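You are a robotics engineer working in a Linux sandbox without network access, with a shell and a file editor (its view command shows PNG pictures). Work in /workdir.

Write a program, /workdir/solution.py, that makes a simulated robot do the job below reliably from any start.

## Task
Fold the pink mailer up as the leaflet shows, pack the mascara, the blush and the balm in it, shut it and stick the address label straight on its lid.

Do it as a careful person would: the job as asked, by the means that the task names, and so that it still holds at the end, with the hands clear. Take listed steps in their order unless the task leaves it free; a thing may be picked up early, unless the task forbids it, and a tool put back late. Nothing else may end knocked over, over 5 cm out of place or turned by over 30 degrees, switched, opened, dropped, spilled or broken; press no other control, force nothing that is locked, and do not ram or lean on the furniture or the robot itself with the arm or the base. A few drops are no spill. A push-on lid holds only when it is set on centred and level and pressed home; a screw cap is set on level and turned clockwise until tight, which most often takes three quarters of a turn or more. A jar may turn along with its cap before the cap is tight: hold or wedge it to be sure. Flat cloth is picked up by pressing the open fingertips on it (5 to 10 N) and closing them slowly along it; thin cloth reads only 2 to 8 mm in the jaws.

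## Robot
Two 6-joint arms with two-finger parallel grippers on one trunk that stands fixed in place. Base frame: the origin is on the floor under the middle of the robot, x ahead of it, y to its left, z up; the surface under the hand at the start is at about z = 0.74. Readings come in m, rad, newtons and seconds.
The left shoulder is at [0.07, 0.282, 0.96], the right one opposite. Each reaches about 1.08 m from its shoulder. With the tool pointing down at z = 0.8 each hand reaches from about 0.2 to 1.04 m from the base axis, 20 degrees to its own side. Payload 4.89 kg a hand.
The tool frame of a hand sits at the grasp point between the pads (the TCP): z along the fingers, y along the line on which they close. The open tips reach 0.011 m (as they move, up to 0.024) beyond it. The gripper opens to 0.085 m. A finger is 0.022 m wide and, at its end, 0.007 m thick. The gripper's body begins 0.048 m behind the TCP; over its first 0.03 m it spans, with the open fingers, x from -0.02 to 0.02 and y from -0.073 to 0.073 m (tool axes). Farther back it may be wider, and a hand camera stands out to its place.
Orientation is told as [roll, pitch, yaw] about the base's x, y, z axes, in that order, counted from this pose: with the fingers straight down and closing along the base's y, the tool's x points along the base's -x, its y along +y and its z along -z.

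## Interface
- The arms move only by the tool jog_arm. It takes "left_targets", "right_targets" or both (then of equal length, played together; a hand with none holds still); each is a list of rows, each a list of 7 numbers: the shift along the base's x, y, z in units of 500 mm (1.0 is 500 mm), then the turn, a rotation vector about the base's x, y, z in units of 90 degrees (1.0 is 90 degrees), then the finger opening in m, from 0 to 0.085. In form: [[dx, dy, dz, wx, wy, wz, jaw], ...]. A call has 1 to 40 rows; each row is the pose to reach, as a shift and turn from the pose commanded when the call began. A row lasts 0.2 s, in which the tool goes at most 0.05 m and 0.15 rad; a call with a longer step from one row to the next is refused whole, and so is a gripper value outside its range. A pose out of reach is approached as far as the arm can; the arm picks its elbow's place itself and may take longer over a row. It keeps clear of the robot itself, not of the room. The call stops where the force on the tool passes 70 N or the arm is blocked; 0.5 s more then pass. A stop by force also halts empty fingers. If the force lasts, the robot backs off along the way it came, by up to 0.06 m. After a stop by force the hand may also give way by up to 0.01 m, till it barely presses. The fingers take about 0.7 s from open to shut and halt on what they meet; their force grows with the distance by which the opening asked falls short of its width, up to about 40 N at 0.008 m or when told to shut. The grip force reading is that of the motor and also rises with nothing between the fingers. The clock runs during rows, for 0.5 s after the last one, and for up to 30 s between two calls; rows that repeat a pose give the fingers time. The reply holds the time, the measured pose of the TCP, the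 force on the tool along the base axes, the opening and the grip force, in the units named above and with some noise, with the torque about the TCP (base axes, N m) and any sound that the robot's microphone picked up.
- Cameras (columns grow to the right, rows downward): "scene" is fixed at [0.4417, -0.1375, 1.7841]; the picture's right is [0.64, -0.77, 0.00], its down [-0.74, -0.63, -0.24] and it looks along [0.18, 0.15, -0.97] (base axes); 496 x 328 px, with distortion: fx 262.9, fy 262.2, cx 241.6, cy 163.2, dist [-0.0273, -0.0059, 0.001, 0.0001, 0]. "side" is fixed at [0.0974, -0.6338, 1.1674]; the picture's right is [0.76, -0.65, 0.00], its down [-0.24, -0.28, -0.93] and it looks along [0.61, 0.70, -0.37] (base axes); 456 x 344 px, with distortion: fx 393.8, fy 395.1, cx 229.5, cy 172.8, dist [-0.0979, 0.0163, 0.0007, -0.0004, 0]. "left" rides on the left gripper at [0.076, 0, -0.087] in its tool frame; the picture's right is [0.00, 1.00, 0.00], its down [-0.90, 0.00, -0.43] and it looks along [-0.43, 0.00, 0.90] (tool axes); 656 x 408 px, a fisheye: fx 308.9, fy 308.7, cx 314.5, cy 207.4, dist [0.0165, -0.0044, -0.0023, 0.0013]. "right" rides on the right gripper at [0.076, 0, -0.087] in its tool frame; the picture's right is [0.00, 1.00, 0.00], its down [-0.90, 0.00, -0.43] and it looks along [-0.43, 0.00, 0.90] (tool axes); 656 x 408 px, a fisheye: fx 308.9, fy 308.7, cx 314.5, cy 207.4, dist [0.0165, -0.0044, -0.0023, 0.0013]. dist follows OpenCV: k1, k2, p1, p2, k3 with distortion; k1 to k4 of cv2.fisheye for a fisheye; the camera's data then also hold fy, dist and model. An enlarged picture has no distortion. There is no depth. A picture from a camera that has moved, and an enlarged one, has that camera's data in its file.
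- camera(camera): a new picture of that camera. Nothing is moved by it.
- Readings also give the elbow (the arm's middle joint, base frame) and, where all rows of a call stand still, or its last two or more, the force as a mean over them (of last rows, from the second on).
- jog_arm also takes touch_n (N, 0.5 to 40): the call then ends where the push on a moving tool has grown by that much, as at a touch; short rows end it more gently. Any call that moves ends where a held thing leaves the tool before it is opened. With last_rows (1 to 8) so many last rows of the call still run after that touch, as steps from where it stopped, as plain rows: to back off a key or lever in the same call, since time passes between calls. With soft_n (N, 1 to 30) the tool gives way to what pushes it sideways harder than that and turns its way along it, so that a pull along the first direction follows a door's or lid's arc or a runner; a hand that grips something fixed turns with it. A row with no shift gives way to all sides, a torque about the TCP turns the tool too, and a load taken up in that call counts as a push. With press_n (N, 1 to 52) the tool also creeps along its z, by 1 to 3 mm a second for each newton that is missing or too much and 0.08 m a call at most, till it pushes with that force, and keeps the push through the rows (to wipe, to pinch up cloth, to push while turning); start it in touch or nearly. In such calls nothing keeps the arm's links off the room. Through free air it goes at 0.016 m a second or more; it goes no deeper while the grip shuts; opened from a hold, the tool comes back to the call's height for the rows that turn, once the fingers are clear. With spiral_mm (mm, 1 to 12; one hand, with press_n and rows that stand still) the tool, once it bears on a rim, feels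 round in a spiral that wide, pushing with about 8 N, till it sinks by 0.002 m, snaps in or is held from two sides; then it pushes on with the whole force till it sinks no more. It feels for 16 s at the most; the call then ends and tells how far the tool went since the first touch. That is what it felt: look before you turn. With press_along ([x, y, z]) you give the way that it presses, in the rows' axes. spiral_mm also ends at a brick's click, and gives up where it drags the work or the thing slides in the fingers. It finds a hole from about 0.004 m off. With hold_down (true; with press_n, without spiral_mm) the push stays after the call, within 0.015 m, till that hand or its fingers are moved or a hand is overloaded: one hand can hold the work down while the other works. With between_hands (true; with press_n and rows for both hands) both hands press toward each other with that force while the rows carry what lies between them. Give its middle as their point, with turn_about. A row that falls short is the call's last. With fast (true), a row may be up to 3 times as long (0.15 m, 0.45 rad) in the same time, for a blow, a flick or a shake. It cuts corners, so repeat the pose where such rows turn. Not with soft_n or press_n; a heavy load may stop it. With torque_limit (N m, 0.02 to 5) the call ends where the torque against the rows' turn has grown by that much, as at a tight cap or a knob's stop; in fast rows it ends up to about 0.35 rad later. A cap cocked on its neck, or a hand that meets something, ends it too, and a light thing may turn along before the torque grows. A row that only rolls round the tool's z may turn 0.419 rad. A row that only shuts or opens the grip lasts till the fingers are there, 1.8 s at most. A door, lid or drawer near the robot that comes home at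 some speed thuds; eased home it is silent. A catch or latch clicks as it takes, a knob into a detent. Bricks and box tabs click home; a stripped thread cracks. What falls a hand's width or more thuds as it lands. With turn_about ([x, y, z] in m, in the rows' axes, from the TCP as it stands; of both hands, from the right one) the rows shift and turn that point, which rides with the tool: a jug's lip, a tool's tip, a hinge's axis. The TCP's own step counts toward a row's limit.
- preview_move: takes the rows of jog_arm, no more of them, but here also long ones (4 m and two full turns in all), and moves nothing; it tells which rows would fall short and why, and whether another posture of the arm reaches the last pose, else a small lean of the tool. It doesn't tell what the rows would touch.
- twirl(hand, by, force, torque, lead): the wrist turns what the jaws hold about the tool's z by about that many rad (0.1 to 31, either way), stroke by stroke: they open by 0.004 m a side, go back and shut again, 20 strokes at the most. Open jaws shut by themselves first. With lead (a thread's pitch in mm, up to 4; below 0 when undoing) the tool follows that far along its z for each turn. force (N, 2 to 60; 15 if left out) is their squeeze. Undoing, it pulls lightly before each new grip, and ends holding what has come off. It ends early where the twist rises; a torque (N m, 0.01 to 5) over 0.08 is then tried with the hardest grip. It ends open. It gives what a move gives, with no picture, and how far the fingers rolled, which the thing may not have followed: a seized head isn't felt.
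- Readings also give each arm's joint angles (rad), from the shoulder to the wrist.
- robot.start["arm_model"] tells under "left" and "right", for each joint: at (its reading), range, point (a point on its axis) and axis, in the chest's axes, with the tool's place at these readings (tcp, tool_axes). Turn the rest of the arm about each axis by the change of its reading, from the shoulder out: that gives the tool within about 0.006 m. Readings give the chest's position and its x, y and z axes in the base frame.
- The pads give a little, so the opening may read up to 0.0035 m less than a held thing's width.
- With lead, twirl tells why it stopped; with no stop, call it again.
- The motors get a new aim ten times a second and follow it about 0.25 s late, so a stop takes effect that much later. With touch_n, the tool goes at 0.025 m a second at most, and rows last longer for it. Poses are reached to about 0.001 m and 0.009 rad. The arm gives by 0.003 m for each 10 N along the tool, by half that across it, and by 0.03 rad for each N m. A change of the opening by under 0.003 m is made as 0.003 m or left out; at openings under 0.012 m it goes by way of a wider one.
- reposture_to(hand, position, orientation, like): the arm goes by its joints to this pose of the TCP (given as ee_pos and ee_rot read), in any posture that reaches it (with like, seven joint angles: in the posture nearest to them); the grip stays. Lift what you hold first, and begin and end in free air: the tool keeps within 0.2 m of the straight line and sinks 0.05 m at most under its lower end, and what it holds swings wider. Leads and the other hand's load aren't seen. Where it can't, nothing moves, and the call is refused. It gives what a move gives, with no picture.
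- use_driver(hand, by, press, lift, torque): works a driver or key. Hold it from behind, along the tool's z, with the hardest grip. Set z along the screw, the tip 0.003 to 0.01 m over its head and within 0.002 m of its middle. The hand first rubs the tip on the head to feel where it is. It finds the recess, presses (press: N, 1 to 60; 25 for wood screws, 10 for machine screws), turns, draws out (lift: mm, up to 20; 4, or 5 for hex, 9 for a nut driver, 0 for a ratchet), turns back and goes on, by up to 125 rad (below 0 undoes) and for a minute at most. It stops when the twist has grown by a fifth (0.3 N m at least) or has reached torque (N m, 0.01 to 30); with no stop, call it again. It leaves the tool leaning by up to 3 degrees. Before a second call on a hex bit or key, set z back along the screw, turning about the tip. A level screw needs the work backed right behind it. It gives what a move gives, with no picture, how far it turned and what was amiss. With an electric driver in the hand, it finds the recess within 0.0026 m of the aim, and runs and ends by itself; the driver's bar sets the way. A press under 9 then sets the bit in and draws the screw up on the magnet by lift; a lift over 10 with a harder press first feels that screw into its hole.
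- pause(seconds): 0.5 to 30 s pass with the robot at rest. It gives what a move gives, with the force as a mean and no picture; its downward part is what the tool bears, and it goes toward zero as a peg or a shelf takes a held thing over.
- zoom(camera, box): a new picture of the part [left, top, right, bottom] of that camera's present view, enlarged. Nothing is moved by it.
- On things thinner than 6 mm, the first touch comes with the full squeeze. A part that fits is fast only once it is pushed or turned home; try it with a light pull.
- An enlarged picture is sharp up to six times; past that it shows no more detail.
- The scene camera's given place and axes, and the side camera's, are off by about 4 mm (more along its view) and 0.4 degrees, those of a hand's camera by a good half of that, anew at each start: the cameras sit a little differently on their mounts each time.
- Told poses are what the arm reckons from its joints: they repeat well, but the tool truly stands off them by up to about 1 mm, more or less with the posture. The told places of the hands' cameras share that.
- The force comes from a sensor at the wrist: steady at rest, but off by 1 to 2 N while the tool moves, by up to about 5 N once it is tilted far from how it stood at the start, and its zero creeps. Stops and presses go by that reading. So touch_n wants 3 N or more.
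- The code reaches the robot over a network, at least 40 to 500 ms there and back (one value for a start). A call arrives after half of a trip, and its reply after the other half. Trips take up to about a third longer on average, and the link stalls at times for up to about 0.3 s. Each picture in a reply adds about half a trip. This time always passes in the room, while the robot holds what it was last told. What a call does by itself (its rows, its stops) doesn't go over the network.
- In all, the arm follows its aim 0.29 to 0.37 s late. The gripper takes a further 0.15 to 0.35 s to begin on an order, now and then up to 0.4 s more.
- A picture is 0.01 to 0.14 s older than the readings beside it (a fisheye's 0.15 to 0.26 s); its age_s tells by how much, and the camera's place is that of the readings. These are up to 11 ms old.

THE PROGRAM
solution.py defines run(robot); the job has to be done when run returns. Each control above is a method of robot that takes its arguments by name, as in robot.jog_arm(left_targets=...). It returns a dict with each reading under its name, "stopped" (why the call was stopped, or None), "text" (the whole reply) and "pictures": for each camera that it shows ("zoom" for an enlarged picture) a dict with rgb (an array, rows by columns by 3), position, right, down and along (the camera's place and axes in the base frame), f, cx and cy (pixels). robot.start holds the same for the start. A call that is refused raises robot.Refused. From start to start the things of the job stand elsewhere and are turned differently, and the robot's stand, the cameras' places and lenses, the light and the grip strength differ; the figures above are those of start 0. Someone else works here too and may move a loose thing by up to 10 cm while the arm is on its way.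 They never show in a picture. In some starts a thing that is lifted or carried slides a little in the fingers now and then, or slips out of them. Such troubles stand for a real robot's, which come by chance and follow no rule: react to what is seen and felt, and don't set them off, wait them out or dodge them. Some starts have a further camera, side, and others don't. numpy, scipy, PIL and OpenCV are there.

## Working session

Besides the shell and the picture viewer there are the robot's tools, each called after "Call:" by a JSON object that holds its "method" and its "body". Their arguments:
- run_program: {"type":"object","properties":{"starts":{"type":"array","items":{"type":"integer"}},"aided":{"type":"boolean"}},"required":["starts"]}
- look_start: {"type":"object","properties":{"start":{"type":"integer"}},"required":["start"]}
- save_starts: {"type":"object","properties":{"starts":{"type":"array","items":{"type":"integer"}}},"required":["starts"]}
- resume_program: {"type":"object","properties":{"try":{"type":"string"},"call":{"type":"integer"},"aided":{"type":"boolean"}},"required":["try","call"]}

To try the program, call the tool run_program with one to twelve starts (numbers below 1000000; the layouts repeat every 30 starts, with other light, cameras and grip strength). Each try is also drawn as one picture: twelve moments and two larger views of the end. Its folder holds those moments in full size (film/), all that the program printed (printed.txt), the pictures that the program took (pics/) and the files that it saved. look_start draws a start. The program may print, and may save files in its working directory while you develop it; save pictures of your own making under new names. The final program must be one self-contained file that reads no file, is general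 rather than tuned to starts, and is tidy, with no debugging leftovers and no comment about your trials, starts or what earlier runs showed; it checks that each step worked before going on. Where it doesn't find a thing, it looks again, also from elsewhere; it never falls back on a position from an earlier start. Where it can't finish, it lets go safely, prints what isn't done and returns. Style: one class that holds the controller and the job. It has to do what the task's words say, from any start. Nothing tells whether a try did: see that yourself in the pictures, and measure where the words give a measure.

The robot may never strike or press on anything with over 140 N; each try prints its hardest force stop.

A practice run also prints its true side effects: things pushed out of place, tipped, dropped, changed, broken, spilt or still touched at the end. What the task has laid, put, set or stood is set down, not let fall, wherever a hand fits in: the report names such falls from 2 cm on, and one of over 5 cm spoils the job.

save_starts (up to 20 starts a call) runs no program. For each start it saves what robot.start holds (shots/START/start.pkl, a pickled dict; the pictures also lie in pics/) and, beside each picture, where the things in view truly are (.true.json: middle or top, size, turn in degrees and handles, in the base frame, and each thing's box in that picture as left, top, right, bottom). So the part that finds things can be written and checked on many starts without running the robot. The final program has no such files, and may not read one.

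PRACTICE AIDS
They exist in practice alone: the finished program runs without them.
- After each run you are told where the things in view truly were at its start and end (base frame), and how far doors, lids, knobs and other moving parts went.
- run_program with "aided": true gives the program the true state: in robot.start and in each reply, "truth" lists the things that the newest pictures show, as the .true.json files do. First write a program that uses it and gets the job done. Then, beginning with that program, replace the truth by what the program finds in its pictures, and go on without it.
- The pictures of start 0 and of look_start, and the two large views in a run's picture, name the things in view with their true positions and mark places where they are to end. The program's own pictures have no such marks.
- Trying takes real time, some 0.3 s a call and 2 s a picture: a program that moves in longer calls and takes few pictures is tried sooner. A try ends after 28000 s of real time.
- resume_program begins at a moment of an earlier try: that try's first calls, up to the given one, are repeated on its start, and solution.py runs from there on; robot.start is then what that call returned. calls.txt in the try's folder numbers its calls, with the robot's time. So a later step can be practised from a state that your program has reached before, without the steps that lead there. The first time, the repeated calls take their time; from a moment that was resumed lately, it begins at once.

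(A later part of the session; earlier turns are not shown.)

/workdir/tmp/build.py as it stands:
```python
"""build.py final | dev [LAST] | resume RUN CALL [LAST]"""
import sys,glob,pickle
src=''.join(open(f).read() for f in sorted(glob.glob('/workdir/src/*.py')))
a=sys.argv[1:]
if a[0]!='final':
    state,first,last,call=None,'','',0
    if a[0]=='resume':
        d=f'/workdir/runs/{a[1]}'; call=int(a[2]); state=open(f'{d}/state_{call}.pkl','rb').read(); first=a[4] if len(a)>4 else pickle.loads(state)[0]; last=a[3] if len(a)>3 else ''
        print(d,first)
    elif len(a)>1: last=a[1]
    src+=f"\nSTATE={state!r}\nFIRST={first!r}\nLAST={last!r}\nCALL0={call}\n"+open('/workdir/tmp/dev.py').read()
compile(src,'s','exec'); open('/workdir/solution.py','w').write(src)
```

```bash
cd /workdir && cat src/f_close.py tmp/dev.py
```

```text
    # ------------------------------------------------------------------ packing and shutting

    def move_mailer(self, goal):
        """Pinch the left wall and slide the box to the goal; the hand keeps hold of it."""
        def pinch(z, jaw, place=None):
            return self.pose((-99.7, -22, z), jaw=jaw, place=place)

        self.make_way()
        self.move({"left": [pinch(150, 35), pinch(80, 35)]}, rest=1)
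        if self.move({"left": pinch(38, 35)}, touch_n=6):
            raise RuntimeError("the fingers came down on the wall")
        self.grip(["left"], 0)
        if not 6 < self.width("left") < 14:
            raise RuntimeError("the wall is not in the fingers")
        self.move({"left": pinch(38, 0, goal)}, step=20, rest=1, carrying=True)
        self.places["mailer"] = np.array(goal, float)

    def crease_tuck(self):
        """Bend the tuck flap far over, and the lid back so that the box stays open for packing."""
        def pinch(lid, tuck, out=27, jaw=0):
            tip = LID_HINGE + LID_LENGTH * forward(lid) + out * forward(lid + tuck) + 45 * X
            return self.oriented(tip, forward(lid + tuck), X, jaw)

        self.move_mailer((PACK_X, self.work_y, FACING))
        lid, tuck = self.folds["back wall"] - 90 + self.folds["lid"], self.folds["tuck flap"]
        self.move({"right": [self.pose((200, 20, HIGH + 20), -45), pinch(lid, tuck, 85, 60), pinch(lid, tuck, 27, 60)]})
        self.move({"right": pinch(lid, tuck)}, rest=2)
        if self.width("right") < 0.5:
            raise RuntimeError("the tuck flap is not in the fingers")
        self.expect({"lid": -24, "tuck flap": 65})
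        self.move({"right": [pinch(*angles) for angles in np.linspace((lid, tuck), (-55, 128), 13)]}, step=12, rest=1)
        self.move({"right": [pinch(*angles) for angles in np.linspace((-55, 128), (-27, 66), 6)]}, step=15)
        self.grip(SIDE, 32)
        self.move({"right": [pinch(-27, 66, 85, 32), self.pose((200, 0, 260), -45)], "left": self.raised("left", 110)})

    def packed(self, name):
        """Whether a cosmetic is seen lying on the floor of the box."""
        pictures = self.look()
        length, width, height, _ = ITEMS[name]
        x, y = np.meshgrid(np.arange(-92, 93, 2), np.arange(-56, 57, 2))
        floor = to_base(self.places["mailer"], np.stack([x, y, np.full(x.shape, height + 3)], -1))
        seen = [self.sample(picture["maps"][name], self.project(picture, floor)) > 1 for picture in pictures]
        return 4 * np.any(seen, axis=0).sum() > 0.4 * length * width

    def pack(self, name):
        hand, lean = self.grasp(name)
        _, width, _, (x, y) = ITEMS[name]
        jaw, tilt = self.jaw[hand], x / 55 * 13

        def over(z):
            return self.pose((x, y, z), lean=(180, tilt), jaw=jaw)

        beside = self.pose((SIDE[hand] * 190, -40, 120), jaw=jaw)
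        self.move({hand: [self.raised(hand, 110), beside, over(110), over(40)]}, carrying=True)
        self.set_down(hand, name, over(3.2 + GRIP_HEIGHT + width / 2 * abs(sin(tilt))))
        jaw = self.jaw[hand]
        self.move({hand: [over(130), self.pose((SIDE[hand] * 190, -40, 150), jaw=jaw)]})

    def wing_pose(self, hand, lid, wing, out=0, jaw=0):
        """Pose for pinching a lid wing, with the lid tipped forward by lid and the wing bent by wing."""
        across = SIDE[hand] * X * cos(wing) + forward(lid + 90) * sin(wing)
        wrist = forward(lid) * cos(35) + across * sin(35)
        tip = LID_HINGE + SIDE[hand] * 93 * X + 72 * forward(lid) + 33 * across + out * wrist
        return self.oriented(tip, wrist, across, jaw)

    def straddle_pose(self, lid, tuck, out=0):
        """Open hand across the lid's front corner, one finger on the lid and one on the tuck flap."""
        corner = LID_HINGE + LID_LENGTH * forward(lid) + 25 * X
        on_lid = corner - 35 * forward(lid) - 1.5 * forward(lid + 90)
        on_tuck = corner + 35 * forward(lid + tuck) - 1.5 * forward(lid + tuck + 90)
        wrist = forward(lid + tuck / 2 - 90)
        return self.oriented((on_lid + on_tuck) / 2 + out * wrist, wrist, X, np.linalg.norm(on_tuck - on_lid))

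    def push_lid_pose(self, lid, jaw=64, lean=0):
        spot = LID_HINGE + 84 * forward(lid) + 25 * X - 1.5 * forward(lid + 90)
        return self.oriented(spot + jaw / 2 * forward(lean + 90), forward(lean), X, jaw)

    def shut_lid(self):
        """Both hands fold the wings in and start the lid down; then one guides the tuck flap in and presses."""
        lid, tuck = self.folds["back wall"] - 90 + self.folds["lid"], self.folds["tuck flap"]
        wings = {hand: self.folds[f"{hand} lid wing"] for hand in SIDE}
        self.make_way()
        self.move({hand: [self.pose((sign * 230, 0, 230), -90 + sign * 45, jaw=50),
                          self.wing_pose(hand, lid, wings[hand], 70, 50), self.wing_pose(hand, lid, wings[hand], 0, 50)]
                   for hand, sign in SIDE.items()})
        self.move({hand: self.wing_pose(hand, lid, wings[hand]) for hand in SIDE}, rest=2)
        if min(map(self.width, SIDE)) < 0.5:
            raise RuntimeError("a wing is not in the fingers")
        self.expect({"lid": 90, "tuck flap": 90, "left lid wing": 90, "right lid wing": 90})
        self.move({hand: [self.wing_pose(hand, lid, wing) for wing in np.linspace(wings[hand], 100, 8)]
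                   for hand in SIDE})
        self.move({hand: [self.wing_pose(hand, angle, 100) for angle in np.linspace(lid, HANDOVER, 10)]
                   for hand in SIDE}, step=12)
        self.move({"right": self.wing_pose("right", HANDOVER, 96, 0, 16)}, rest=2)
        self.move({"right": [self.wing_pose("right", HANDOVER, 96, 45, 16), self.pose((150, -70, 200), lean=(-90, 30)),
                             self.pose((110, -30, 250), -45), self.straddle_pose(HANDOVER, tuck, 60),
                             self.straddle_pose(HANDOVER, tuck)]})
        self.move({"left": self.wing_pose("left", HANDOVER, 96, 0, 16)}, rest=2)
        self.move({"left": [self.wing_pose("left", HANDOVER, 96, 45, 16), self.pose((-190, -80, 170), lean=(-90, 30))]})
        self.move({"right": [self.straddle_pose(*angles) for angles in (
            (42, 68), (47, 74), (52, 84), (55, 95), (57, 105), (59, 112), (62, 112), (65, 112), (68, 110), (71, 106))]},
            step=10, rest=1)
        self.move({"right": [self.push_lid_pose(72, 55, 25), self.push_lid_pose(74, 64, 12)]}, step=10)
        self.move({"right": [self.push_lid_pose(angle) for angle in (80, 86, 89, 91, 93)]}, step=6, rest=1)

    # ------------------------------------------------------------------ labelling

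    def label_pose(self, y, z, jaw=0, place=None):
        """Right hand laid nearly flat, to hold the label's front edge by its faces."""
        axes = turn(X, -28) @ turn(Z, self.twist)
        return self.oriented((0, y, z), axes @ -Y, axes @ X, jaw, place)

    def take_label(self):
        """Pinch the label's jutting edge, squarely or, where the arm would meet the robot, from one side."""
        self.locate("label")
        feeder = self.places["label"]
        for self.twist in (0, -15, -30, 15):
            path = [self.pose((0, -100, 170), -45, (-90, 30), 30, feeder),
                    *(self.label_pose(y, z, 30, feeder) for y, z in ((-85, 125), (-70, 81), (-LABEL_PINCH, 81)))]
            if "fall short" not in self.robot.preview_move(right_targets=self.targets("right", path))["text"]:
                break
        else:
            raise RuntimeError("the label is out of reach")
        self.move({"right": path[:2]})
        if self.move({"right": path[2:]}, rest=1, touch_n=6):
            raise RuntimeError("the hand met the feeder")
        self.grip(["right"], 0)
        self.move({"right": [self.label_pose(y, z, place=feeder) for y, z in ((-38, 88), (-45, 105), (-65, 150))]},
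                  step=8, carrying=True)

    def aim_label(self):
        """Hold the label over the lid and see how it sits in the fingers. Gives the frame to lay it straight in."""
        mailer, tip = self.places["mailer"], np.array([0, -25, 130])

        def faces(values, eye):
            x, y, spin, droop = values
            sheet = rectangle(LABEL_SIZE) @ turn(Z, spin).T + (x, y + LABEL_PINCH, 0)
            return [to_base(mailer, tip + sheet @ turn(X, -droop).T)]

        self.move({"right": [self.label_pose(tip[1], z) for z in (150, tip[2])]}, carrying=True)
        self.move({"left": self.pose((-70, 0, HIGH), 180, jaw=85)}, rest=2)
        values, share = self.fit("stuck label", faces, [0, 0, 0, 36], [10, 10, 10, 4], [self.picture("left")])
        if share > 0.4:
            bearing = mailer[2] - values[2]
            return (*to_base((*mailer[:2], bearing), (-values[0], -values[1], 0))[:2], bearing)
        if self.width("right") < 0.1:
            raise RuntimeError("the label is not in the fingers")
        return mailer

    def stick_label(self):
        """Draw the label off its feeder, lay it on the lid from its far edge on, and pin it before letting go."""
        self.look()
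        self.take_label()
        hold = partial(self.label_pose, place=self.aim_label())
        self.move({"left": [self.pose((-160, 20, z), 180, (180, 30), jaw=0) for z in (230, 110)]})
        self.move({"right": [hold(y, z) for y, z in ((-22, 118), (-25, 105), (-31, 90), (-34, 76))]},
                  step=8, carrying=True)
        self.move({"left": [self.pose((x, 35, z), 180, (140, 25), jaw=0) for x, z in ((-60, 100), (0, 85), (0, 74))]})
        self.move({"left": self.raised("left", 0)}, rest=6, press_n=10, press_along=[0, 0, -1], hold_down=True)
        self.move({"right": hold(-31, 82, 13)}, rest=2)
        self.move({"right": hold(-60, 82, 13)}, step=6)
        self.move({"right": [hold(-100, 110, 13), self.pose((220, -40, 200))]})
        self.let_go("left")

    def labelled(self):
        """Whether the label is seen on the lid."""
        pictures = self.look()
        x, y = np.meshgrid(np.arange(-85, 86, 2), np.arange(-50, 51, 2))
        lid = to_base(self.places["mailer"], np.stack([x, y, np.full(x.shape, LID_TOP)], -1))
        white = [self.sample(picture["maps"]["stuck label"], self.project(picture, lid)) > 1 for picture in pictures]
        return 4 * np.all(white, axis=0).sum() > 0.5 * np.prod(LABEL_SIZE)

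    def smooth_label(self):
        """Press the label on all over, which also presses the lid home."""
        self.make_way()
        self.move({"left": self.pose((0, 0, 150), jaw=0)})
        for x, y in ((0, 0), (-33, 33), (33, 33), (33, -33), (0, -33), (-33, -33)):
            self.move({"left": [self.pose((x, y, z), jaw=0) for z in (80, 72)]})
            self.move({"left": self.pose((x, y, 52), jaw=0)}, step=4, touch_n=10)
            self.move({"left": self.pose((x, y, 80), jaw=0)})
        self.smoothed = True

    # ------------------------------------------------------------------ the job

    def plan(self):
        """The steps in their order: what is to be done, how, and how to tell that it is done."""
        steps = [
            ("find everything", self.survey, lambda: self.table_edge is not None),
            ("make room for the mailer", self.make_room, lambda: not self.crowded()),
            ("fold the front wall up", self.fold_front_wall, partial(self.folded, 58, "front wall")),
            ("raise the back wall", self.raise_back_wall, partial(self.folded, 22, "back wall")),
            ("fold the back wall up", self.fold_back_wall, partial(self.folded, 58, "back wall"))]
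        steps += [(f"fold the {hand} ears in", partial(self.fold_ears, hand),
                   partial(self.folded, EAR_REST, f"{hand} front ear", f"{hand} back ear")) for hand in ("right", "left")]
        steps += [(f"raise the {hand} flap", partial(self.raise_flap, hand),
                   partial(self.folded, FLAP_REST + 8, f"{hand} outer wall")) for hand in SIDE]
        # The left wing is already bent a little; it clears the left flap only while the lid still leans back.
        steps += [(f"lock the {hand} side wall", partial(self.lock_side, hand), partial(self.locked, hand, clicks))
                  for hand, clicks in (("left", 2), ("right", 4))]
        steps += [("crease the tuck flap", self.crease_tuck, partial(self.folded, 45, "tuck flap"))]
        steps += [(f"pack the {name}", partial(self.pack, name), partial(self.packed, name)) for name in ITEMS]
        steps += [
            ("shut the lid", self.shut_lid, partial(self.folded, 80, "lid", "tuck flap", "left lid wing", "right lid wing")),
            ("lay the label on the lid", self.stick_label, self.labelled),
            ("press the label on", self.smooth_label, lambda: self.smoothed)]
        return steps

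    def achieve(self, title, action, done):
        for _ in range(TRIES):
            if done():
                return
            try:
                action()
            except (RuntimeError, self.robot.Refused) as trouble:
                print(f"Could not {title}: {trouble}")
                self.back_off()
        if not done():
            raise RuntimeError(f"no success in {TRIES} tries")

    def run(self):
        steps = self.plan()
        for index, step in enumerate(steps):
            try:
                self.achieve(*step)
            except (RuntimeError, self.robot.Refused) as trouble:
                print(f"Giving up ({trouble}). Not done: " + "; ".join(title for title, *_ in steps[index:]))
                break
        with suppress(RuntimeError, self.robot.Refused):
            self.back_off()


def run(robot):
    MailerJob(robot).run()


# ======================= DEV ONLY =======================
import pickle, time, traceback
class Spy:
    def __init__(s, robot): s.r=robot; s.start=robot.start; s.Refused=robot.Refused; s.n=CALL0; s.truth={}; s.log=open('log.txt','w'); s.job=None
    def __getattr__(s, name):
        f=getattr(s.r,name)
        def call(**k):
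            s.n+=1
            r=f(**k)
            for t in r.get('truth') or []: s.truth[t['name']]=t
            j=s.job; t=f"{s.n} {name} t={r.get('t',0):.0f} "+"<".join([fr.name+":"+str(fr.lineno) for fr in traceback.extract_stack()[-2:-6:-1] if fr.name not in("move","achieve","run","act")][:2])
            if name=='jog_arm' and 'mailer' in j.places:
                old,j.reply=j.reply,r
                for h in SIDE:
                    if h+'_targets' in k or np.linalg.norm(r[h+'_wrist_force'])>3: t+=f" {h[0].upper()}{np.round(j.fingertip(h)).astype(int).tolist()} F{np.round(np.array(r[h+'_wrist_force'])@turn(Z,j.places['mailer'][2])).astype(int).tolist()} w{j.width(h):.1f} g{r[h+'_grasp_force']:.0f}".replace(', ',',')
                j.reply=old
                if r['stopped']: t+=' STOP '+r['stopped'][:110]
                t+=' '.join(re.findall(r'heard:.*',r['text']))
                if 'short' in r['text']: t+=' '+' '.join(l[:150] for l in r['text'].split('\n') if 'short' in l)
                t+=' | '+s.folds()
            if name!='camera': s.log.write(t+'\n'); s.log.flush()
            return r
        return call
    def folds(s):
        o=[]; m=s.truth.get('pink mailer')
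        if m: o.append(f"M{m['centre'][0]*1000:.0f},{m['centre'][1]*1000:.0f},{m['yaw']:.0f}"+(f" tilt{m['tilt']}" if m['tilt'] else ''))
        for p in PANELS:
            t=s.truth.get('pink mailer '+p)
            if t and 'now' in t and abs(t['now'])>2 and abs(t['now']-90)>1.5: o.append(f"{short(p)}={t['now']:.0f}")
        return ' '.join(o)
def short(p): return ''.join(w[0] for w in p.split()[:-1]).upper()+p.split()[-1][:4]
class Dev(MailerJob):
    def say(s,*a): s.robot.log.write('## '+' '.join(map(str,a))+'\n')
    def state(s): return {k:getattr(s,k) for k in vars(s) if k not in('robot','reply','last_look')}
    def read_mailer(s,pictures,doubtful):
        share=super().read_mailer(pictures,doubtful); panels=[p for p,a in s.folds.items() if a not in (0,90)]; T=s.robot.truth; p=s.places['mailer']; m=T.get('pink mailer')
        o=f"look share {share:.2f} at {np.round(p,1).tolist()}"
        if m: o+=f" err {p[0]-m['centre'][0]*1000:.1f},{p[1]-m['centre'][1]*1000:.1f},{wrap(p[2]-m['yaw']):.1f}"
        for n in PANELS:
            tr=T.get('pink mailer '+n,{}).get('now')
            if n in panels or (tr is not None and abs(tr-s.folds[n])>6): o+=f" {short(n)} {s.folds[n]:.0f}"+(f"/{tr:.0f}" if tr is not None else '')
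        s.say(o); return share
    def locate(s,name):
        h=super().locate(name); t=s.robot.truth.get({'label':'address label'}.get(name,name)); p=s.places[name]
        s.say('locate',name,np.round(p,1),*([f"err {p[0]-t['centre'][0]*1000:.1f},{p[1]-t['centre'][1]*1000:.1f},{wrap(p[2]-t['yaw'],90):.1f}"] if t else [])); return h
    def spot(s,name,pictures):
        p,sc=super().spot(name,pictures); s.say('spot',name,p,round(float(sc),2)); return p,sc
    def measure(s,name,place,pictures):
        p,sh=super().measure(name,place,pictures); s.say('measure',name,np.round(p-place,1),round(sh,2)); return p,sh
    def calibrate(s,p):
        g=super().calibrate(p); s.say('calib',g,{k:np.round(v,2).tolist() for k,v in s.mounts.items()}); return g
    def survey(s):
        super().survey(); s.say('edge',s.table_edge,'work_y',s.work_y)
    def fit(s,name,faces,guess,spread,pictures,*a):
        v,sh=super().fit(name,faces,guess,spread,pictures,*a)
        if name=='stuck label':
            s.say('held label',np.round(v,1),round(sh,2),s.robot.truth.get('address label'))
            im=np.ascontiguousarray(pictures[0]['rgb'][...,::-1])
            for q in s.project(pictures[0],faces(v,None)[0]): cv2.circle(im,(int(q[0]),int(q[1])),1,(0,255,0),-1)
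            cv2.imwrite('held.png',im)
        return v,sh
    def plan(s):
        steps=super().plan(); names=[t for t,*_ in steps]
        a=[i for i,t in enumerate(names) if FIRST in t][0]; b=[i for i,t in enumerate(names) if LAST in t][-1]
        return steps[a:b+1]
    def achieve(s,title,action,done):
        def act():
            s.say('STEP',title,'call',s.robot.n); pickle.dump((title,s.state()),open(f'state_{s.robot.n}.pkl','wb')); action()
        super().achieve(title,act,done)
def run(robot):
    spy=Spy(robot); j=spy.job=Dev(spy); t0=time.time()
    if STATE: vars(j).update(pickle.loads(STATE)[1])
    j.run()
    print(f"calls {spy.n} t={j.reply['t']:.0f} real {time.time()-t0:.0f}s",spy.folds())
```

```bash
cd /workdir && python3 tmp/build.py dev
```

```text
(no output)
```

Call:
{"method": "run_program", "body": {"starts": [19,29,1,2,4,5,6,7,9,11,12,15], "aided": true}}

```text
start 19: the program ran to its end; ended at 843 s after 344 calls; force stops 0; side effects: none; picture: runs/069_start19/film.png
truly, at the start (base frame, m): pink mailer middle [0.576, 0.08, 0.741], turned -110.0 degrees; mascara middle [0.752, 0.288, 0.749], turned -107.0 degrees; pink mailer inside top [0.58, 0.078, 0.743], turned -110.0 degrees; blush middle [0.836, 0.269, 0.748], turned -91.0 degrees; balm middle [0.534, -0.28, 0.748], turned 15.0 degrees; address label middle [0.686, -0.251, 0.815], turned -110.0 degrees; pink mailer left inner wall middle [0.648, 0.271, 0.741], turned to 0.0 degrees (shut 90.0, open 0.0); pink mailer right inner wall middle [0.505, -0.112, 0.741], turned to 0.0 degrees (shut 90.0, open 0.0); pink mailer left wall top middle [0.636, 0.239, 0.741], turned to 0.0 degrees (shut 90.0, open 0.0); pink mailer right wall top middle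 [0.517, -0.08, 0.741], turned to 0.0 degrees (shut 90.0, open 0.0); pink mailer left front ear middle [0.535, 0.231, 0.741], turned to -0.0 degrees (shut 90.0, open 0.0); pink mailer right outer wall middle [0.529, -0.047, 0.741], turned to 0.0 degrees (shut 90.0, open 0.0); pink mailer right back ear middle [0.618, -0.072, 0.741], turned to 0.0 degrees (shut 90.0, open 0.0); pink mailer left outer wall middle [0.624, 0.206, 0.741], turned to 0.0 degrees (shut 90.0, open 0.0); label feeder middle [0.719, -0.263, 0.777], turned -110.0 degrees; pink mailer right front ear middle [0.446, -0.008, 0.741], turned to -0.0 degrees (shut 90.0, open 0.0)
truly, at the end (base frame, m): pink mailer middle [0.637, 0.076, 0.741], turned -91.0 degrees; mascara middle [0.64, 0.136, 0.752], turned 180.0 degrees; pink mailer inside top [0.641, 0.076, 0.743], turned -91.0 degrees; blush middle [0.644, 0.078, 0.751], turned -1.0 degrees; balm middle [0.619, 0.02, 0.751], turned 11.0 degrees; address label middle [0.639, 0.076, 0.804], turned -91.0 degrees; pink mailer lid middle [0.638, 0.076, 0.802], turned to 91.5 degrees (shut 90.0, open 0.0); pink mailer left wall top middle [0.638, 0.176, 0.804], turned to 91.4 degrees (shut 90.0, open 0.0); pink mailer left lid wing middle [0.638, 0.168, 0.779], turned to 89.0 degrees (shut 90.0, open 0.0); pink mailer front wall middle [0.575, 0.076, 0.773], turned to 89.3 degrees (shut 90.0, open 0.0); pink mailer tuck flap middle [0.578, 0.076, 0.772], turned to 88.1 degrees (shut 90.0, open 0.0); pink mailer right wall top middle [0.636, -0.024, 0.805], turned to 87.2 degrees (shut 90.0, open 0.0); pink mailer left inner wall middle [0.638, 0.172, 0.773], turned to 88.0 degrees (shut 90.0, open 0.0); pink mailer left front ear middle [0.603,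 0.176, 0.772], turned to 89.5 degrees (shut 90.0, open 0.0); pink mailer left outer wall middle [0.638, 0.179, 0.773], turned to 89.6 degrees (shut 90.0, open 0.0); pink mailer left back ear middle [0.671, 0.176, 0.771], turned to 89.5 degrees (shut 90.0, open 0.0)
truly, parts that move: pink mailer left inner wall turns from 90 (shut) to 0 (open) degrees: 0 at the start, 0 to 113.9 on the way, 88 at the end; pink mailer right inner wall turns from 90 (shut) to 0 (open) degrees: 0 at the start, 0 to 110.3 on the way, 92.1 at the end; pink mailer left wall top turns from 90 (shut) to 0 (open) degrees: 0 at the start, 0 to 94 on the way, 91.4 at the end; pink mailer right wall top turns from 90 (shut) to 0 (open) degrees: 0 at the start, 0 to 99.4 on the way, 87.2 at the end; pink mailer left front ear turns from 90 (shut) to 0 (open) degrees: -0 at the start, -0.1 to 140.2 on the way, 89.5 at the end; pink mailer right outer wall turns from 90 (shut) to 0 (open) degrees: 0 at the start, 0 to 90.4 on the way, 89.6 at the end; pink mailer right back ear turns from 90 (shut) to 0 (open) degrees: 0 at the start, -0.8 to 134.9 on the way, 89.5 at the end; pink mailer left outer wall turns from 90 (shut) to 0 (open) degrees: 0 at the start, 0 to 102.1 on the way, 89.6 at the end
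Could not pack the mascara: stopped in row 6 (left hand): the held thing left the tool; the commanded pose is now the measured one
calls 344 t=842 real 1013s M637,76,-91 Tflap=88 LIwall=88 RWtop=87 RIwall=92

start 29: the program ran to its end; ended at 908 s after 354 calls; force stops 0; side effects: none; picture: runs/069_start29/film.png
truly, at the start (base frame, m): pink mailer middle [0.695, 0.011, 0.741], turned -137.0 degrees; mascara middle [0.613, 0.328, 0.749], turned -71.0 degrees; pink mailer inside top [0.697, 0.008, 0.743], turned -137.0 degrees; blush middle [0.798, 0.27, 0.748], turned -41.0 degrees; balm middle [0.628, -0.225, 0.748], turned -116.0 degrees; address label middle [0.739, -0.312, 0.815], turned -97.0 degrees; pink mailer right inner wall middle [0.546, -0.13, 0.741], turned to 0.0 degrees (shut 90.0, open 0.0); pink mailer right wall top middle [0.571, -0.106, 0.741], turned to 0.0 degrees (shut 90.0, open 0.0); pink mailer right outer wall middle [0.597, -0.082, 0.741], turned to 0.0 degrees (shut 90.0, open 0.0); pink mailer right back ear middle [0.665, -0.143, 0.741], turned to 0.0 degrees (shut 90.0, open 0.0); pink mailer right front ear middle [0.539, -0.01, 0.741], turned to -0.0 degrees (shut 90.0, open 0.0); pink mailer right lid wing middle [0.738, -0.203, 0.741], turned to 0.0 degrees (shut 90.0, open 0.0); pink mailer back wall middle [0.759, -0.057, 0.741], turned to -0.0 degrees (shut 90.0, open 0.0); pink mailer front wall middle [0.631, 0.078, 0.741], turned to 0.0 degrees (shut 90.0, open 0.0); label feeder middle [0.774, -0.317, 0.777], turned -97.0 degrees; pink mailer left front ear middle [0.724, 0.165, 0.741], turned to -0.0 degrees (shut 90.0, open 0.0)
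truly, at the end (base frame, m): pink mailer middle [0.638, 0.015, 0.741], turned -90.0 degrees; mascara middle [0.641, 0.075, 0.752], turned -1.0 degrees; pink mailer inside top [0.642, 0.015, 0.743], turned -90.0 degrees; blush middle [0.643, 0.018, 0.751], turned -1.0 degrees; balm middle [0.618, -0.041, 0.751], turned -107.0 degrees; address label middle [0.64, 0.015, 0.804], turned -90.0 degrees; pink mailer lid middle [0.639, 0.015, 0.802], turned to 91.5 degrees (shut 90.0, open 0.0); pink mailer left wall top middle [0.639, 0.115, 0.805], turned to 88.2 degrees (shut 90.0, open 0.0); pink mailer left lid wing middle [0.639, 0.108, 0.779], turned to 89.0 degrees (shut 90.0, open 0.0); pink mailer front wall middle [0.576, 0.016, 0.773], turned to 89.3 degrees (shut 90.0, open 0.0); pink mailer tuck flap middle [0.579, 0.015, 0.772], turned to 88.1 degrees (shut 90.0, open 0.0); pink mailer right wall top middle [0.638, -0.085, 0.805], turned to 90.3 degrees (shut 90.0, open 0.0); pink mailer left inner wall middle [0.639, 0.112, 0.774], turned to 91.1 degrees (shut 90.0, open 0.0); pink mailer left front ear middle [0.604, 0.115, 0.772], turned to 89.5 degrees (shut 90.0, open 0.0); pink mailer left outer wall middle [0.639, 0.119, 0.773], turned to 89.6 degrees (shut 90.0, open 0.0); pink mailer left back ear middle [0.672, 0.115, 0.771], turned to 89.5 degrees (shut 90.0, open 0.0)
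truly, parts that move: pink mailer right inner wall turns from 90 (shut) to 0 (open) degrees: 0 at the start, 0 to 108.2 on the way, 89 at the end; pink mailer right wall top turns from 90 (shut) to 0 (open) degrees: 0 at the start, 0 to 99.4 on the way, 90.3 at the end; pink mailer right outer wall turns from 90 (shut) to 0 (open) degrees: 0 at the start, 0 to 90.4 on the way, 89.6 at the end; pink mailer right back ear turns from 90 (shut) to 0 (open) degrees: 0 at the start, -1.1 to 133.9 on the way, 89.5 at the end; pink mailer right front ear turns from 90 (shut) to 0 (open) degrees: -0 at the start, -0.1 to 139.5 on the way, 89.5 at the end; pink mailer right lid wing turns from 90 (shut) to 0 (open) degrees: 0 at the start, 0 to 99.2 on the way, 89 at the end; pink mailer back wall turns from 90 (shut) to 0 (open) degrees: -0 at the start, -0.4 to 91.2 on the way, 90.7 at the end; pink mailer front wall turns from 90 (shut) to 0 (open) degrees: 0 at the start, 0 to 133.8 on the way, 89.3 at the end
calls 354 t=908 real 1105s M638,15,-90 Tflap=88 LWtop=88

start 1: the program ran to its end; ended at 830 s after 375 calls; force stops 0; side effects: none; picture: runs/069_start1/film.png
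truly, at the start (base frame, m): pink mailer middle [0.752, 0.017, 0.741], turned 123.0 degrees; mascara middle [0.756, 0.293, 0.749], turned -14.0 degrees; pink mailer inside top [0.749, 0.015, 0.743], turned 123.0 degrees; blush middle [0.55, 0.418, 0.748], turned -144.0 degrees; balm middle [0.738, -0.245, 0.748], turned 114.0 degrees; address label middle [0.805, -0.353, 0.815], turned -103.0 degrees; pink mailer right inner wall middle [0.641, 0.189, 0.741], turned to 0.0 degrees (shut 90.0, open 0.0); pink mailer right wall top middle [0.66, 0.16, 0.741], turned to 0.0 degrees (shut 90.0, open 0.0); pink mailer right outer wall middle [0.679, 0.131, 0.741], turned to 0.0 degrees (shut 90.0, open 0.0); pink mailer right front ear middle [0.76, 0.174, 0.741], turned to -0.0 degrees (shut 90.0, open 0.0); pink mailer left lid wing middle [0.659, -0.18, 0.741], turned to 0.0 degrees (shut 90.0, open 0.0); pink mailer right back ear middle [0.606, 0.074, 0.741], turned to 0.0 degrees (shut 90.0, open 0.0); pink mailer tuck flap middle [0.523, -0.131, 0.741], turned to -0.0 degrees (shut 90.0, open 0.0); pink mailer lid middle [0.597, -0.083, 0.741], turned to -0.0 degrees (shut 90.0, open 0.0); pink mailer left back ear middle [0.744, -0.14, 0.741], turned to 0.0 degrees (shut 90.0, open 0.0); pink mailer right lid wing middle [0.534, 0.014, 0.741], turned to 0.0 degrees (shut 90.0, open 0.0)
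truly, at the end (base frame, m): pink mailer middle [0.637, 0.016, 0.741], turned -90.0 degrees; mascara middle [0.64, 0.075, 0.752], turned 0.0 degrees; pink mailer inside top [0.641, 0.016, 0.743], turned -90.0 degrees; blush middle [0.643, 0.018, 0.751], turned 179.0 degrees; balm middle [0.617, -0.04, 0.751], turned 130.0 degrees; address label middle [0.638, 0.015, 0.804], turned -90.0 degrees; pink mailer lid middle [0.638, 0.016, 0.802], turned to 91.5 degrees (shut 90.0, open 0.0); pink mailer left wall top middle [0.637, 0.117, 0.805], turned to 86.2 degrees (shut 90.0, open 0.0); pink mailer left lid wing middle [0.638, 0.109, 0.779], turned to 89.0 degrees (shut 90.0, open 0.0); pink mailer front wall middle [0.575, 0.017, 0.773], turned to 89.3 degrees (shut 90.0, open 0.0); pink mailer tuck flap middle [0.578, 0.017, 0.772], turned to 88.1 degrees (shut 90.0, open 0.0); pink mailer right wall top middle [0.636, -0.084, 0.805], turned to 87.6 degrees (shut 90.0, open 0.0); pink mailer left inner wall middle [0.637, 0.113, 0.774], turned to 93.1 degrees (shut 90.0, open 0.0); pink mailer left front ear middle [0.603, 0.117, 0.772], turned to 89.5 degrees (shut 90.0, open 0.0); pink mailer left outer wall middle [0.637, 0.12, 0.773], turned to 89.6 degrees (shut 90.0, open 0.0); pink mailer back wall middle [0.698, 0.016, 0.773], turned to 90.7 degrees (shut 90.0, open 0.0)
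truly, parts that move: pink mailer right inner wall turns from 90 (shut) to 0 (open) degrees: 0 at the start, 0 to 109.3 on the way, 91.8 at the end; pink mailer right wall top turns from 90 (shut) to 0 (open) degrees: 0 at the start, -0.1 to 99.4 on the way, 87.6 at the end; pink mailer right outer wall turns from 90 (shut) to 0 (open) degrees: 0 at the start, 0 to 90.4 on the way, 89.6 at the end; pink mailer right front ear turns from 90 (shut) to 0 (open) degrees: -0 at the start, -0.1 to 137.7 on the way, 89.5 at the end; pink mailer left lid wing turns from 90 (shut) to 0 (open) degrees: 0 at the start, 0 to 99.8 on the way, 89 at the end; pink mailer right back ear turns from 90 (shut) to 0 (open) degrees: 0 at the start, -0.8 to 134.5 on the way, 89.5 at the end; pink mailer tuck flap turns from 90 (shut) to 0 (open) degrees: -0 at the start, -0 to 126.9 on the way, 88.1 at the end; pink mailer lid turns from 90 (shut) to 0 (open) degrees: -0 at the start, -50 to 91.5 on the way, 91.5 at the end
calls 375 t=830 real 1056s M637,16,-90 Tflap=88 LWtop=86 LIwall=93 RWtop=88 RIwall=92

start 2: the program ran to its end; ended at 901 s after 373 calls; force stops 0; side effects: none; picture: runs/069_start2/film.png
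truly, at the start (base frame, m): pink mailer middle [0.604, 0.098, 0.741], turned 149.0 degrees; mascara middle [0.673, 0.441, 0.749], turned 66.0 degrees; pink mailer inside top [0.602, 0.095, 0.743], turned 149.0 degrees; blush middle [0.529, 0.327, 0.748], turned -167.0 degrees; balm middle [0.536, -0.313, 0.748], turned 31.0 degrees; address label middle [0.728, -0.235, 0.815], turned -77.0 degrees; pink mailer left lid wing middle [0.607, -0.12, 0.741], turned to 0.0 degrees (shut 90.0, open 0.0); pink mailer lid middle [0.509, -0.059, 0.741], turned to -0.0 degrees (shut 90.0, open 0.0); pink mailer tuck flap middle [0.463, -0.135, 0.741], turned to -0.0 degrees (shut 90.0, open 0.0); pink mailer left back ear middle [0.666, -0.046, 0.741], turned to 0.0 degrees (shut 90.0, open 0.0); pink mailer back wall middle [0.556, 0.019, 0.741], turned to -0.0 degrees (shut 90.0, open 0.0); pink mailer right lid wing middle [0.409, -0.001, 0.741], turned to 0.0 degrees (shut 90.0, open 0.0); pink mailer right front ear middle [0.542, 0.243, 0.741], turned to -0.0 degrees (shut 90.0, open 0.0); label feeder middle [0.762, -0.227, 0.777], turned -77.0 degrees; pink mailer left outer wall middle [0.719, 0.029, 0.741], turned to 0.0 degrees (shut 90.0, open 0.0); pink mailer right back ear middle [0.447, 0.086, 0.741], turned to 0.0 degrees (shut 90.0, open 0.0)
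truly, at the end (base frame, m): pink mailer middle [0.639, 0.067, 0.741], turned -90.0 degrees; mascara middle [0.641, 0.125, 0.752], turned 0.0 degrees; pink mailer inside top [0.643, 0.067, 0.743], turned -90.0 degrees; blush middle [0.645, 0.071, 0.751], turned 178.0 degrees; balm middle [0.619, 0.012, 0.751], turned 28.0 degrees; address label middle [0.641, 0.066, 0.804], turned -90.0 degrees; pink mailer lid middle [0.64, 0.067, 0.802], turned to 91.5 degrees (shut 90.0, open 0.0); pink mailer left wall top middle [0.64, 0.167, 0.805], turned to 87.5 degrees (shut 90.0, open 0.0); pink mailer left lid wing middle [0.641, 0.159, 0.779], turned to 89.0 degrees (shut 90.0, open 0.0); pink mailer front wall middle [0.578, 0.067, 0.773], turned to 89.3 degrees (shut 90.0, open 0.0); pink mailer tuck flap middle [0.581, 0.067, 0.772], turned to 88.1 degrees (shut 90.0, open 0.0); pink mailer right wall top middle [0.639, -0.034, 0.805], turned to 88.5 degrees (shut 90.0, open 0.0); pink mailer left inner wall middle [0.64, 0.163, 0.774], turned to 91.9 degrees (shut 90.0, open 0.0); pink mailer left front ear middle [0.606, 0.167, 0.772], turned to 89.5 degrees (shut 90.0, open 0.0); pink mailer left outer wall middle [0.64, 0.17, 0.773], turned to 89.6 degrees (shut 90.0, open 0.0); pink mailer left back ear middle [0.674, 0.167, 0.771], turned to 89.5 degrees (shut 90.0, open 0.0)
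truly, parts that move: pink mailer left lid wing turns from 90 (shut) to 0 (open) degrees: 0 at the start, 0 to 99.8 on the way, 89 at the end; pink mailer lid turns from 90 (shut) to 0 (open) degrees: -0 at the start, -49.4 to 91.5 on the way, 91.5 at the end; pink mailer tuck flap turns from 90 (shut) to 0 (open) degrees: -0 at the start, -0 to 125.9 on the way, 88.1 at the end; pink mailer left back ear turns from 90 (shut) to 0 (open) degrees: 0 at the start, -0.8 to 139.1 on the way, 89.5 at the end; pink mailer back wall turns from 90 (shut) to 0 (open) degrees: -0 at the start, -0.4 to 91.2 on the way, 90.7 at the end; pink mailer right lid wing turns from 90 (shut) to 0 (open) degrees: 0 at the start, 0 to 99.6 on the way, 89 at the end; pink mailer right front ear turns from 90 (shut) to 0 (open) degrees: -0 at the start, -0.7 to 138.6 on the way, 89.5 at the end; pink mailer left outer wall turns from 90 (shut) to 0 (open) degrees: 0 at the start, 0 to 102 on the way, 89.6 at the end
calls 373 t=900 real 1152s M639,67,-90 Tflap=88 LWtop=88 LIwall=92

start 4: the program ran to its end; ended at 882 s after 362 calls; force stops 0; side effects: none; picture: runs/069_start4/film.png
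truly, at the start (base frame, m): pink mailer middle [0.557, 0.112, 0.741], turned -124.0 degrees; mascara middle [0.798, 0.38, 0.749], turned -70.0 degrees; pink mailer inside top [0.561, 0.11, 0.743], turned -124.0 degrees; blush middle [0.799, 0.233, 0.748], turned -106.0 degrees; balm middle [0.489, -0.364, 0.748], turned -41.0 degrees; address label middle [0.711, -0.356, 0.815], turned -73.0 degrees; pink mailer left inner wall middle [0.672, 0.281, 0.741], turned to 0.0 degrees (shut 90.0, open 0.0); pink mailer left wall top middle [0.652, 0.252, 0.741], turned to 0.0 degrees (shut 90.0, open 0.0); pink mailer left outer wall middle [0.633, 0.224, 0.741], turned to 0.0 degrees (shut 90.0, open 0.0); pink mailer left back ear middle [0.705, 0.166, 0.741], turned to 0.0 degrees (shut 90.0, open 0.0); pink mailer left front ear middle [0.553, 0.269, 0.741], turned to -0.0 degrees (shut 90.0, open 0.0); pink mailer left lid wing middle [0.776, 0.104, 0.741], turned to 0.0 degrees (shut 90.0, open 0.0); pink mailer back wall middle [0.635, 0.06, 0.741], turned to -0.0 degrees (shut 90.0, open 0.0); pink mailer front wall middle [0.481, 0.164, 0.741], turned to 0.0 degrees (shut 90.0, open 0.0); pink mailer right back ear middle [0.562, -0.045, 0.741], turned to 0.0 degrees (shut 90.0, open 0.0); pink mailer right lid wing middle [0.646, -0.088, 0.741], turned to 0.0 degrees (shut 90.0, open 0.0)
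truly, at the end (base frame, m): pink mailer middle [0.637, 0.016, 0.741], turned -90.0 degrees; mascara middle [0.639, 0.076, 0.752], turned 1.0 degrees; pink mailer inside top [0.641, 0.016, 0.743], turned -90.0 degrees; blush middle [0.643, 0.023, 0.751], turned 179.0 degrees; balm middle [0.618, -0.042, 0.751], turned -42.0 degrees; address label middle [0.639, 0.016, 0.804], turned -90.0 degrees; pink mailer lid middle [0.638, 0.016, 0.802], turned to 91.5 degrees (shut 90.0, open 0.0); pink mailer left wall top middle [0.637, 0.117, 0.805], turned to 87.1 degrees (shut 90.0, open 0.0); pink mailer left lid wing middle [0.638, 0.109, 0.779], turned to 89.0 degrees (shut 90.0, open 0.0); pink mailer front wall middle [0.575, 0.017, 0.773], turned to 89.3 degrees (shut 90.0, open 0.0); pink mailer tuck flap middle [0.578, 0.017, 0.772], turned to 88.1 degrees (shut 90.0, open 0.0); pink mailer right wall top middle [0.637, -0.084, 0.805], turned to 89.0 degrees (shut 90.0, open 0.0); pink mailer left inner wall middle [0.637, 0.113, 0.774], turned to 92.3 degrees (shut 90.0, open 0.0); pink mailer left front ear middle [0.603, 0.117, 0.772], turned to 89.5 degrees (shut 90.0, open 0.0); pink mailer left outer wall middle [0.637, 0.12, 0.773], turned to 89.6 degrees (shut 90.0, open 0.0); pink mailer left back ear middle [0.671, 0.116, 0.771], turned to 89.5 degrees (shut 90.0, open 0.0)
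truly, parts that move: pink mailer left inner wall turns from 90 (shut) to 0 (open) degrees: 0 at the start, 0 to 108.1 on the way, 92.3 at the end; pink mailer left wall top turns from 90 (shut) to 0 (open) degrees: 0 at the start, -0.1 to 95.1 on the way, 87.1 at the end; pink mailer left outer wall turns from 90 (shut) to 0 (open) degrees: 0 at the start, 0 to 101.7 on the way, 89.6 at the end; pink mailer left back ear turns from 90 (shut) to 0 (open) degrees: 0 at the start, -0.9 to 139 on the way, 89.5 at the end; pink mailer left front ear turns from 90 (shut) to 0 (open) degrees: -0 at the start, -1.3 to 141.1 on the way, 89.5 at the end; pink mailer left lid wing turns from 90 (shut) to 0 (open) degrees: 0 at the start, 0 to 99.5 on the way, 89 at the end; pink mailer back wall turns from 90 (shut) to 0 (open) degrees: -0 at the start, -0.4 to 91.2 on the way, 90.7 at the end; pink mailer front wall turns from 90 (shut) to 0 (open) degrees: 0 at the start, 0 to 134.8 on the way, 89.3 at the end
calls 362 t=882 real 1042s M637,16,-90 Tflap=88 LWtop=87 LIwall=92

start 5: the program ran to its end; ended at 814 s after 371 calls; force stops 0; side effects: none; picture: runs/069_start5/film.png
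truly, at the start (base frame, m): pink mailer middle [0.664, 0.093, 0.741], turned 65.0 degrees; mascara middle [0.514, 0.38, 0.749], turned -153.0 degrees; pink mailer inside top [0.66, 0.095, 0.743], turned 65.0 degrees; blush middle [0.653, 0.372, 0.748], turned -147.0 degrees; balm middle [0.458, -0.151, 0.748], turned -155.0 degrees; address label middle [0.681, -0.284, 0.815], turned -86.0 degrees; pink mailer right inner wall middle [0.751, 0.278, 0.741], turned to 0.0 degrees (shut 90.0, open 0.0); pink mailer right wall top middle [0.736, 0.247, 0.741], turned to 0.0 degrees (shut 90.0, open 0.0); pink mailer right back ear middle [0.635, 0.248, 0.741], turned to 0.0 degrees (shut 90.0, open 0.0); pink mailer right outer wall middle [0.721, 0.215, 0.741], turned to 0.0 degrees (shut 90.0, open 0.0); label feeder middle [0.716, -0.281, 0.777], turned -86.0 degrees; pink mailer right lid wing middle [0.545, 0.277, 0.741], turned to 0.0 degrees (shut 90.0, open 0.0); pink mailer right front ear middle [0.801, 0.17, 0.741], turned to -0.0 degrees (shut 90.0, open 0.0); pink mailer left inner wall middle [0.577, -0.091, 0.741], turned to 0.0 degrees (shut 90.0, open 0.0); pink mailer back wall middle [0.58, 0.133, 0.741], turned to -0.0 degrees (shut 90.0, open 0.0); pink mailer left front ear middle [0.693, -0.061, 0.741], turned to -0.0 degrees (shut 90.0, open 0.0)
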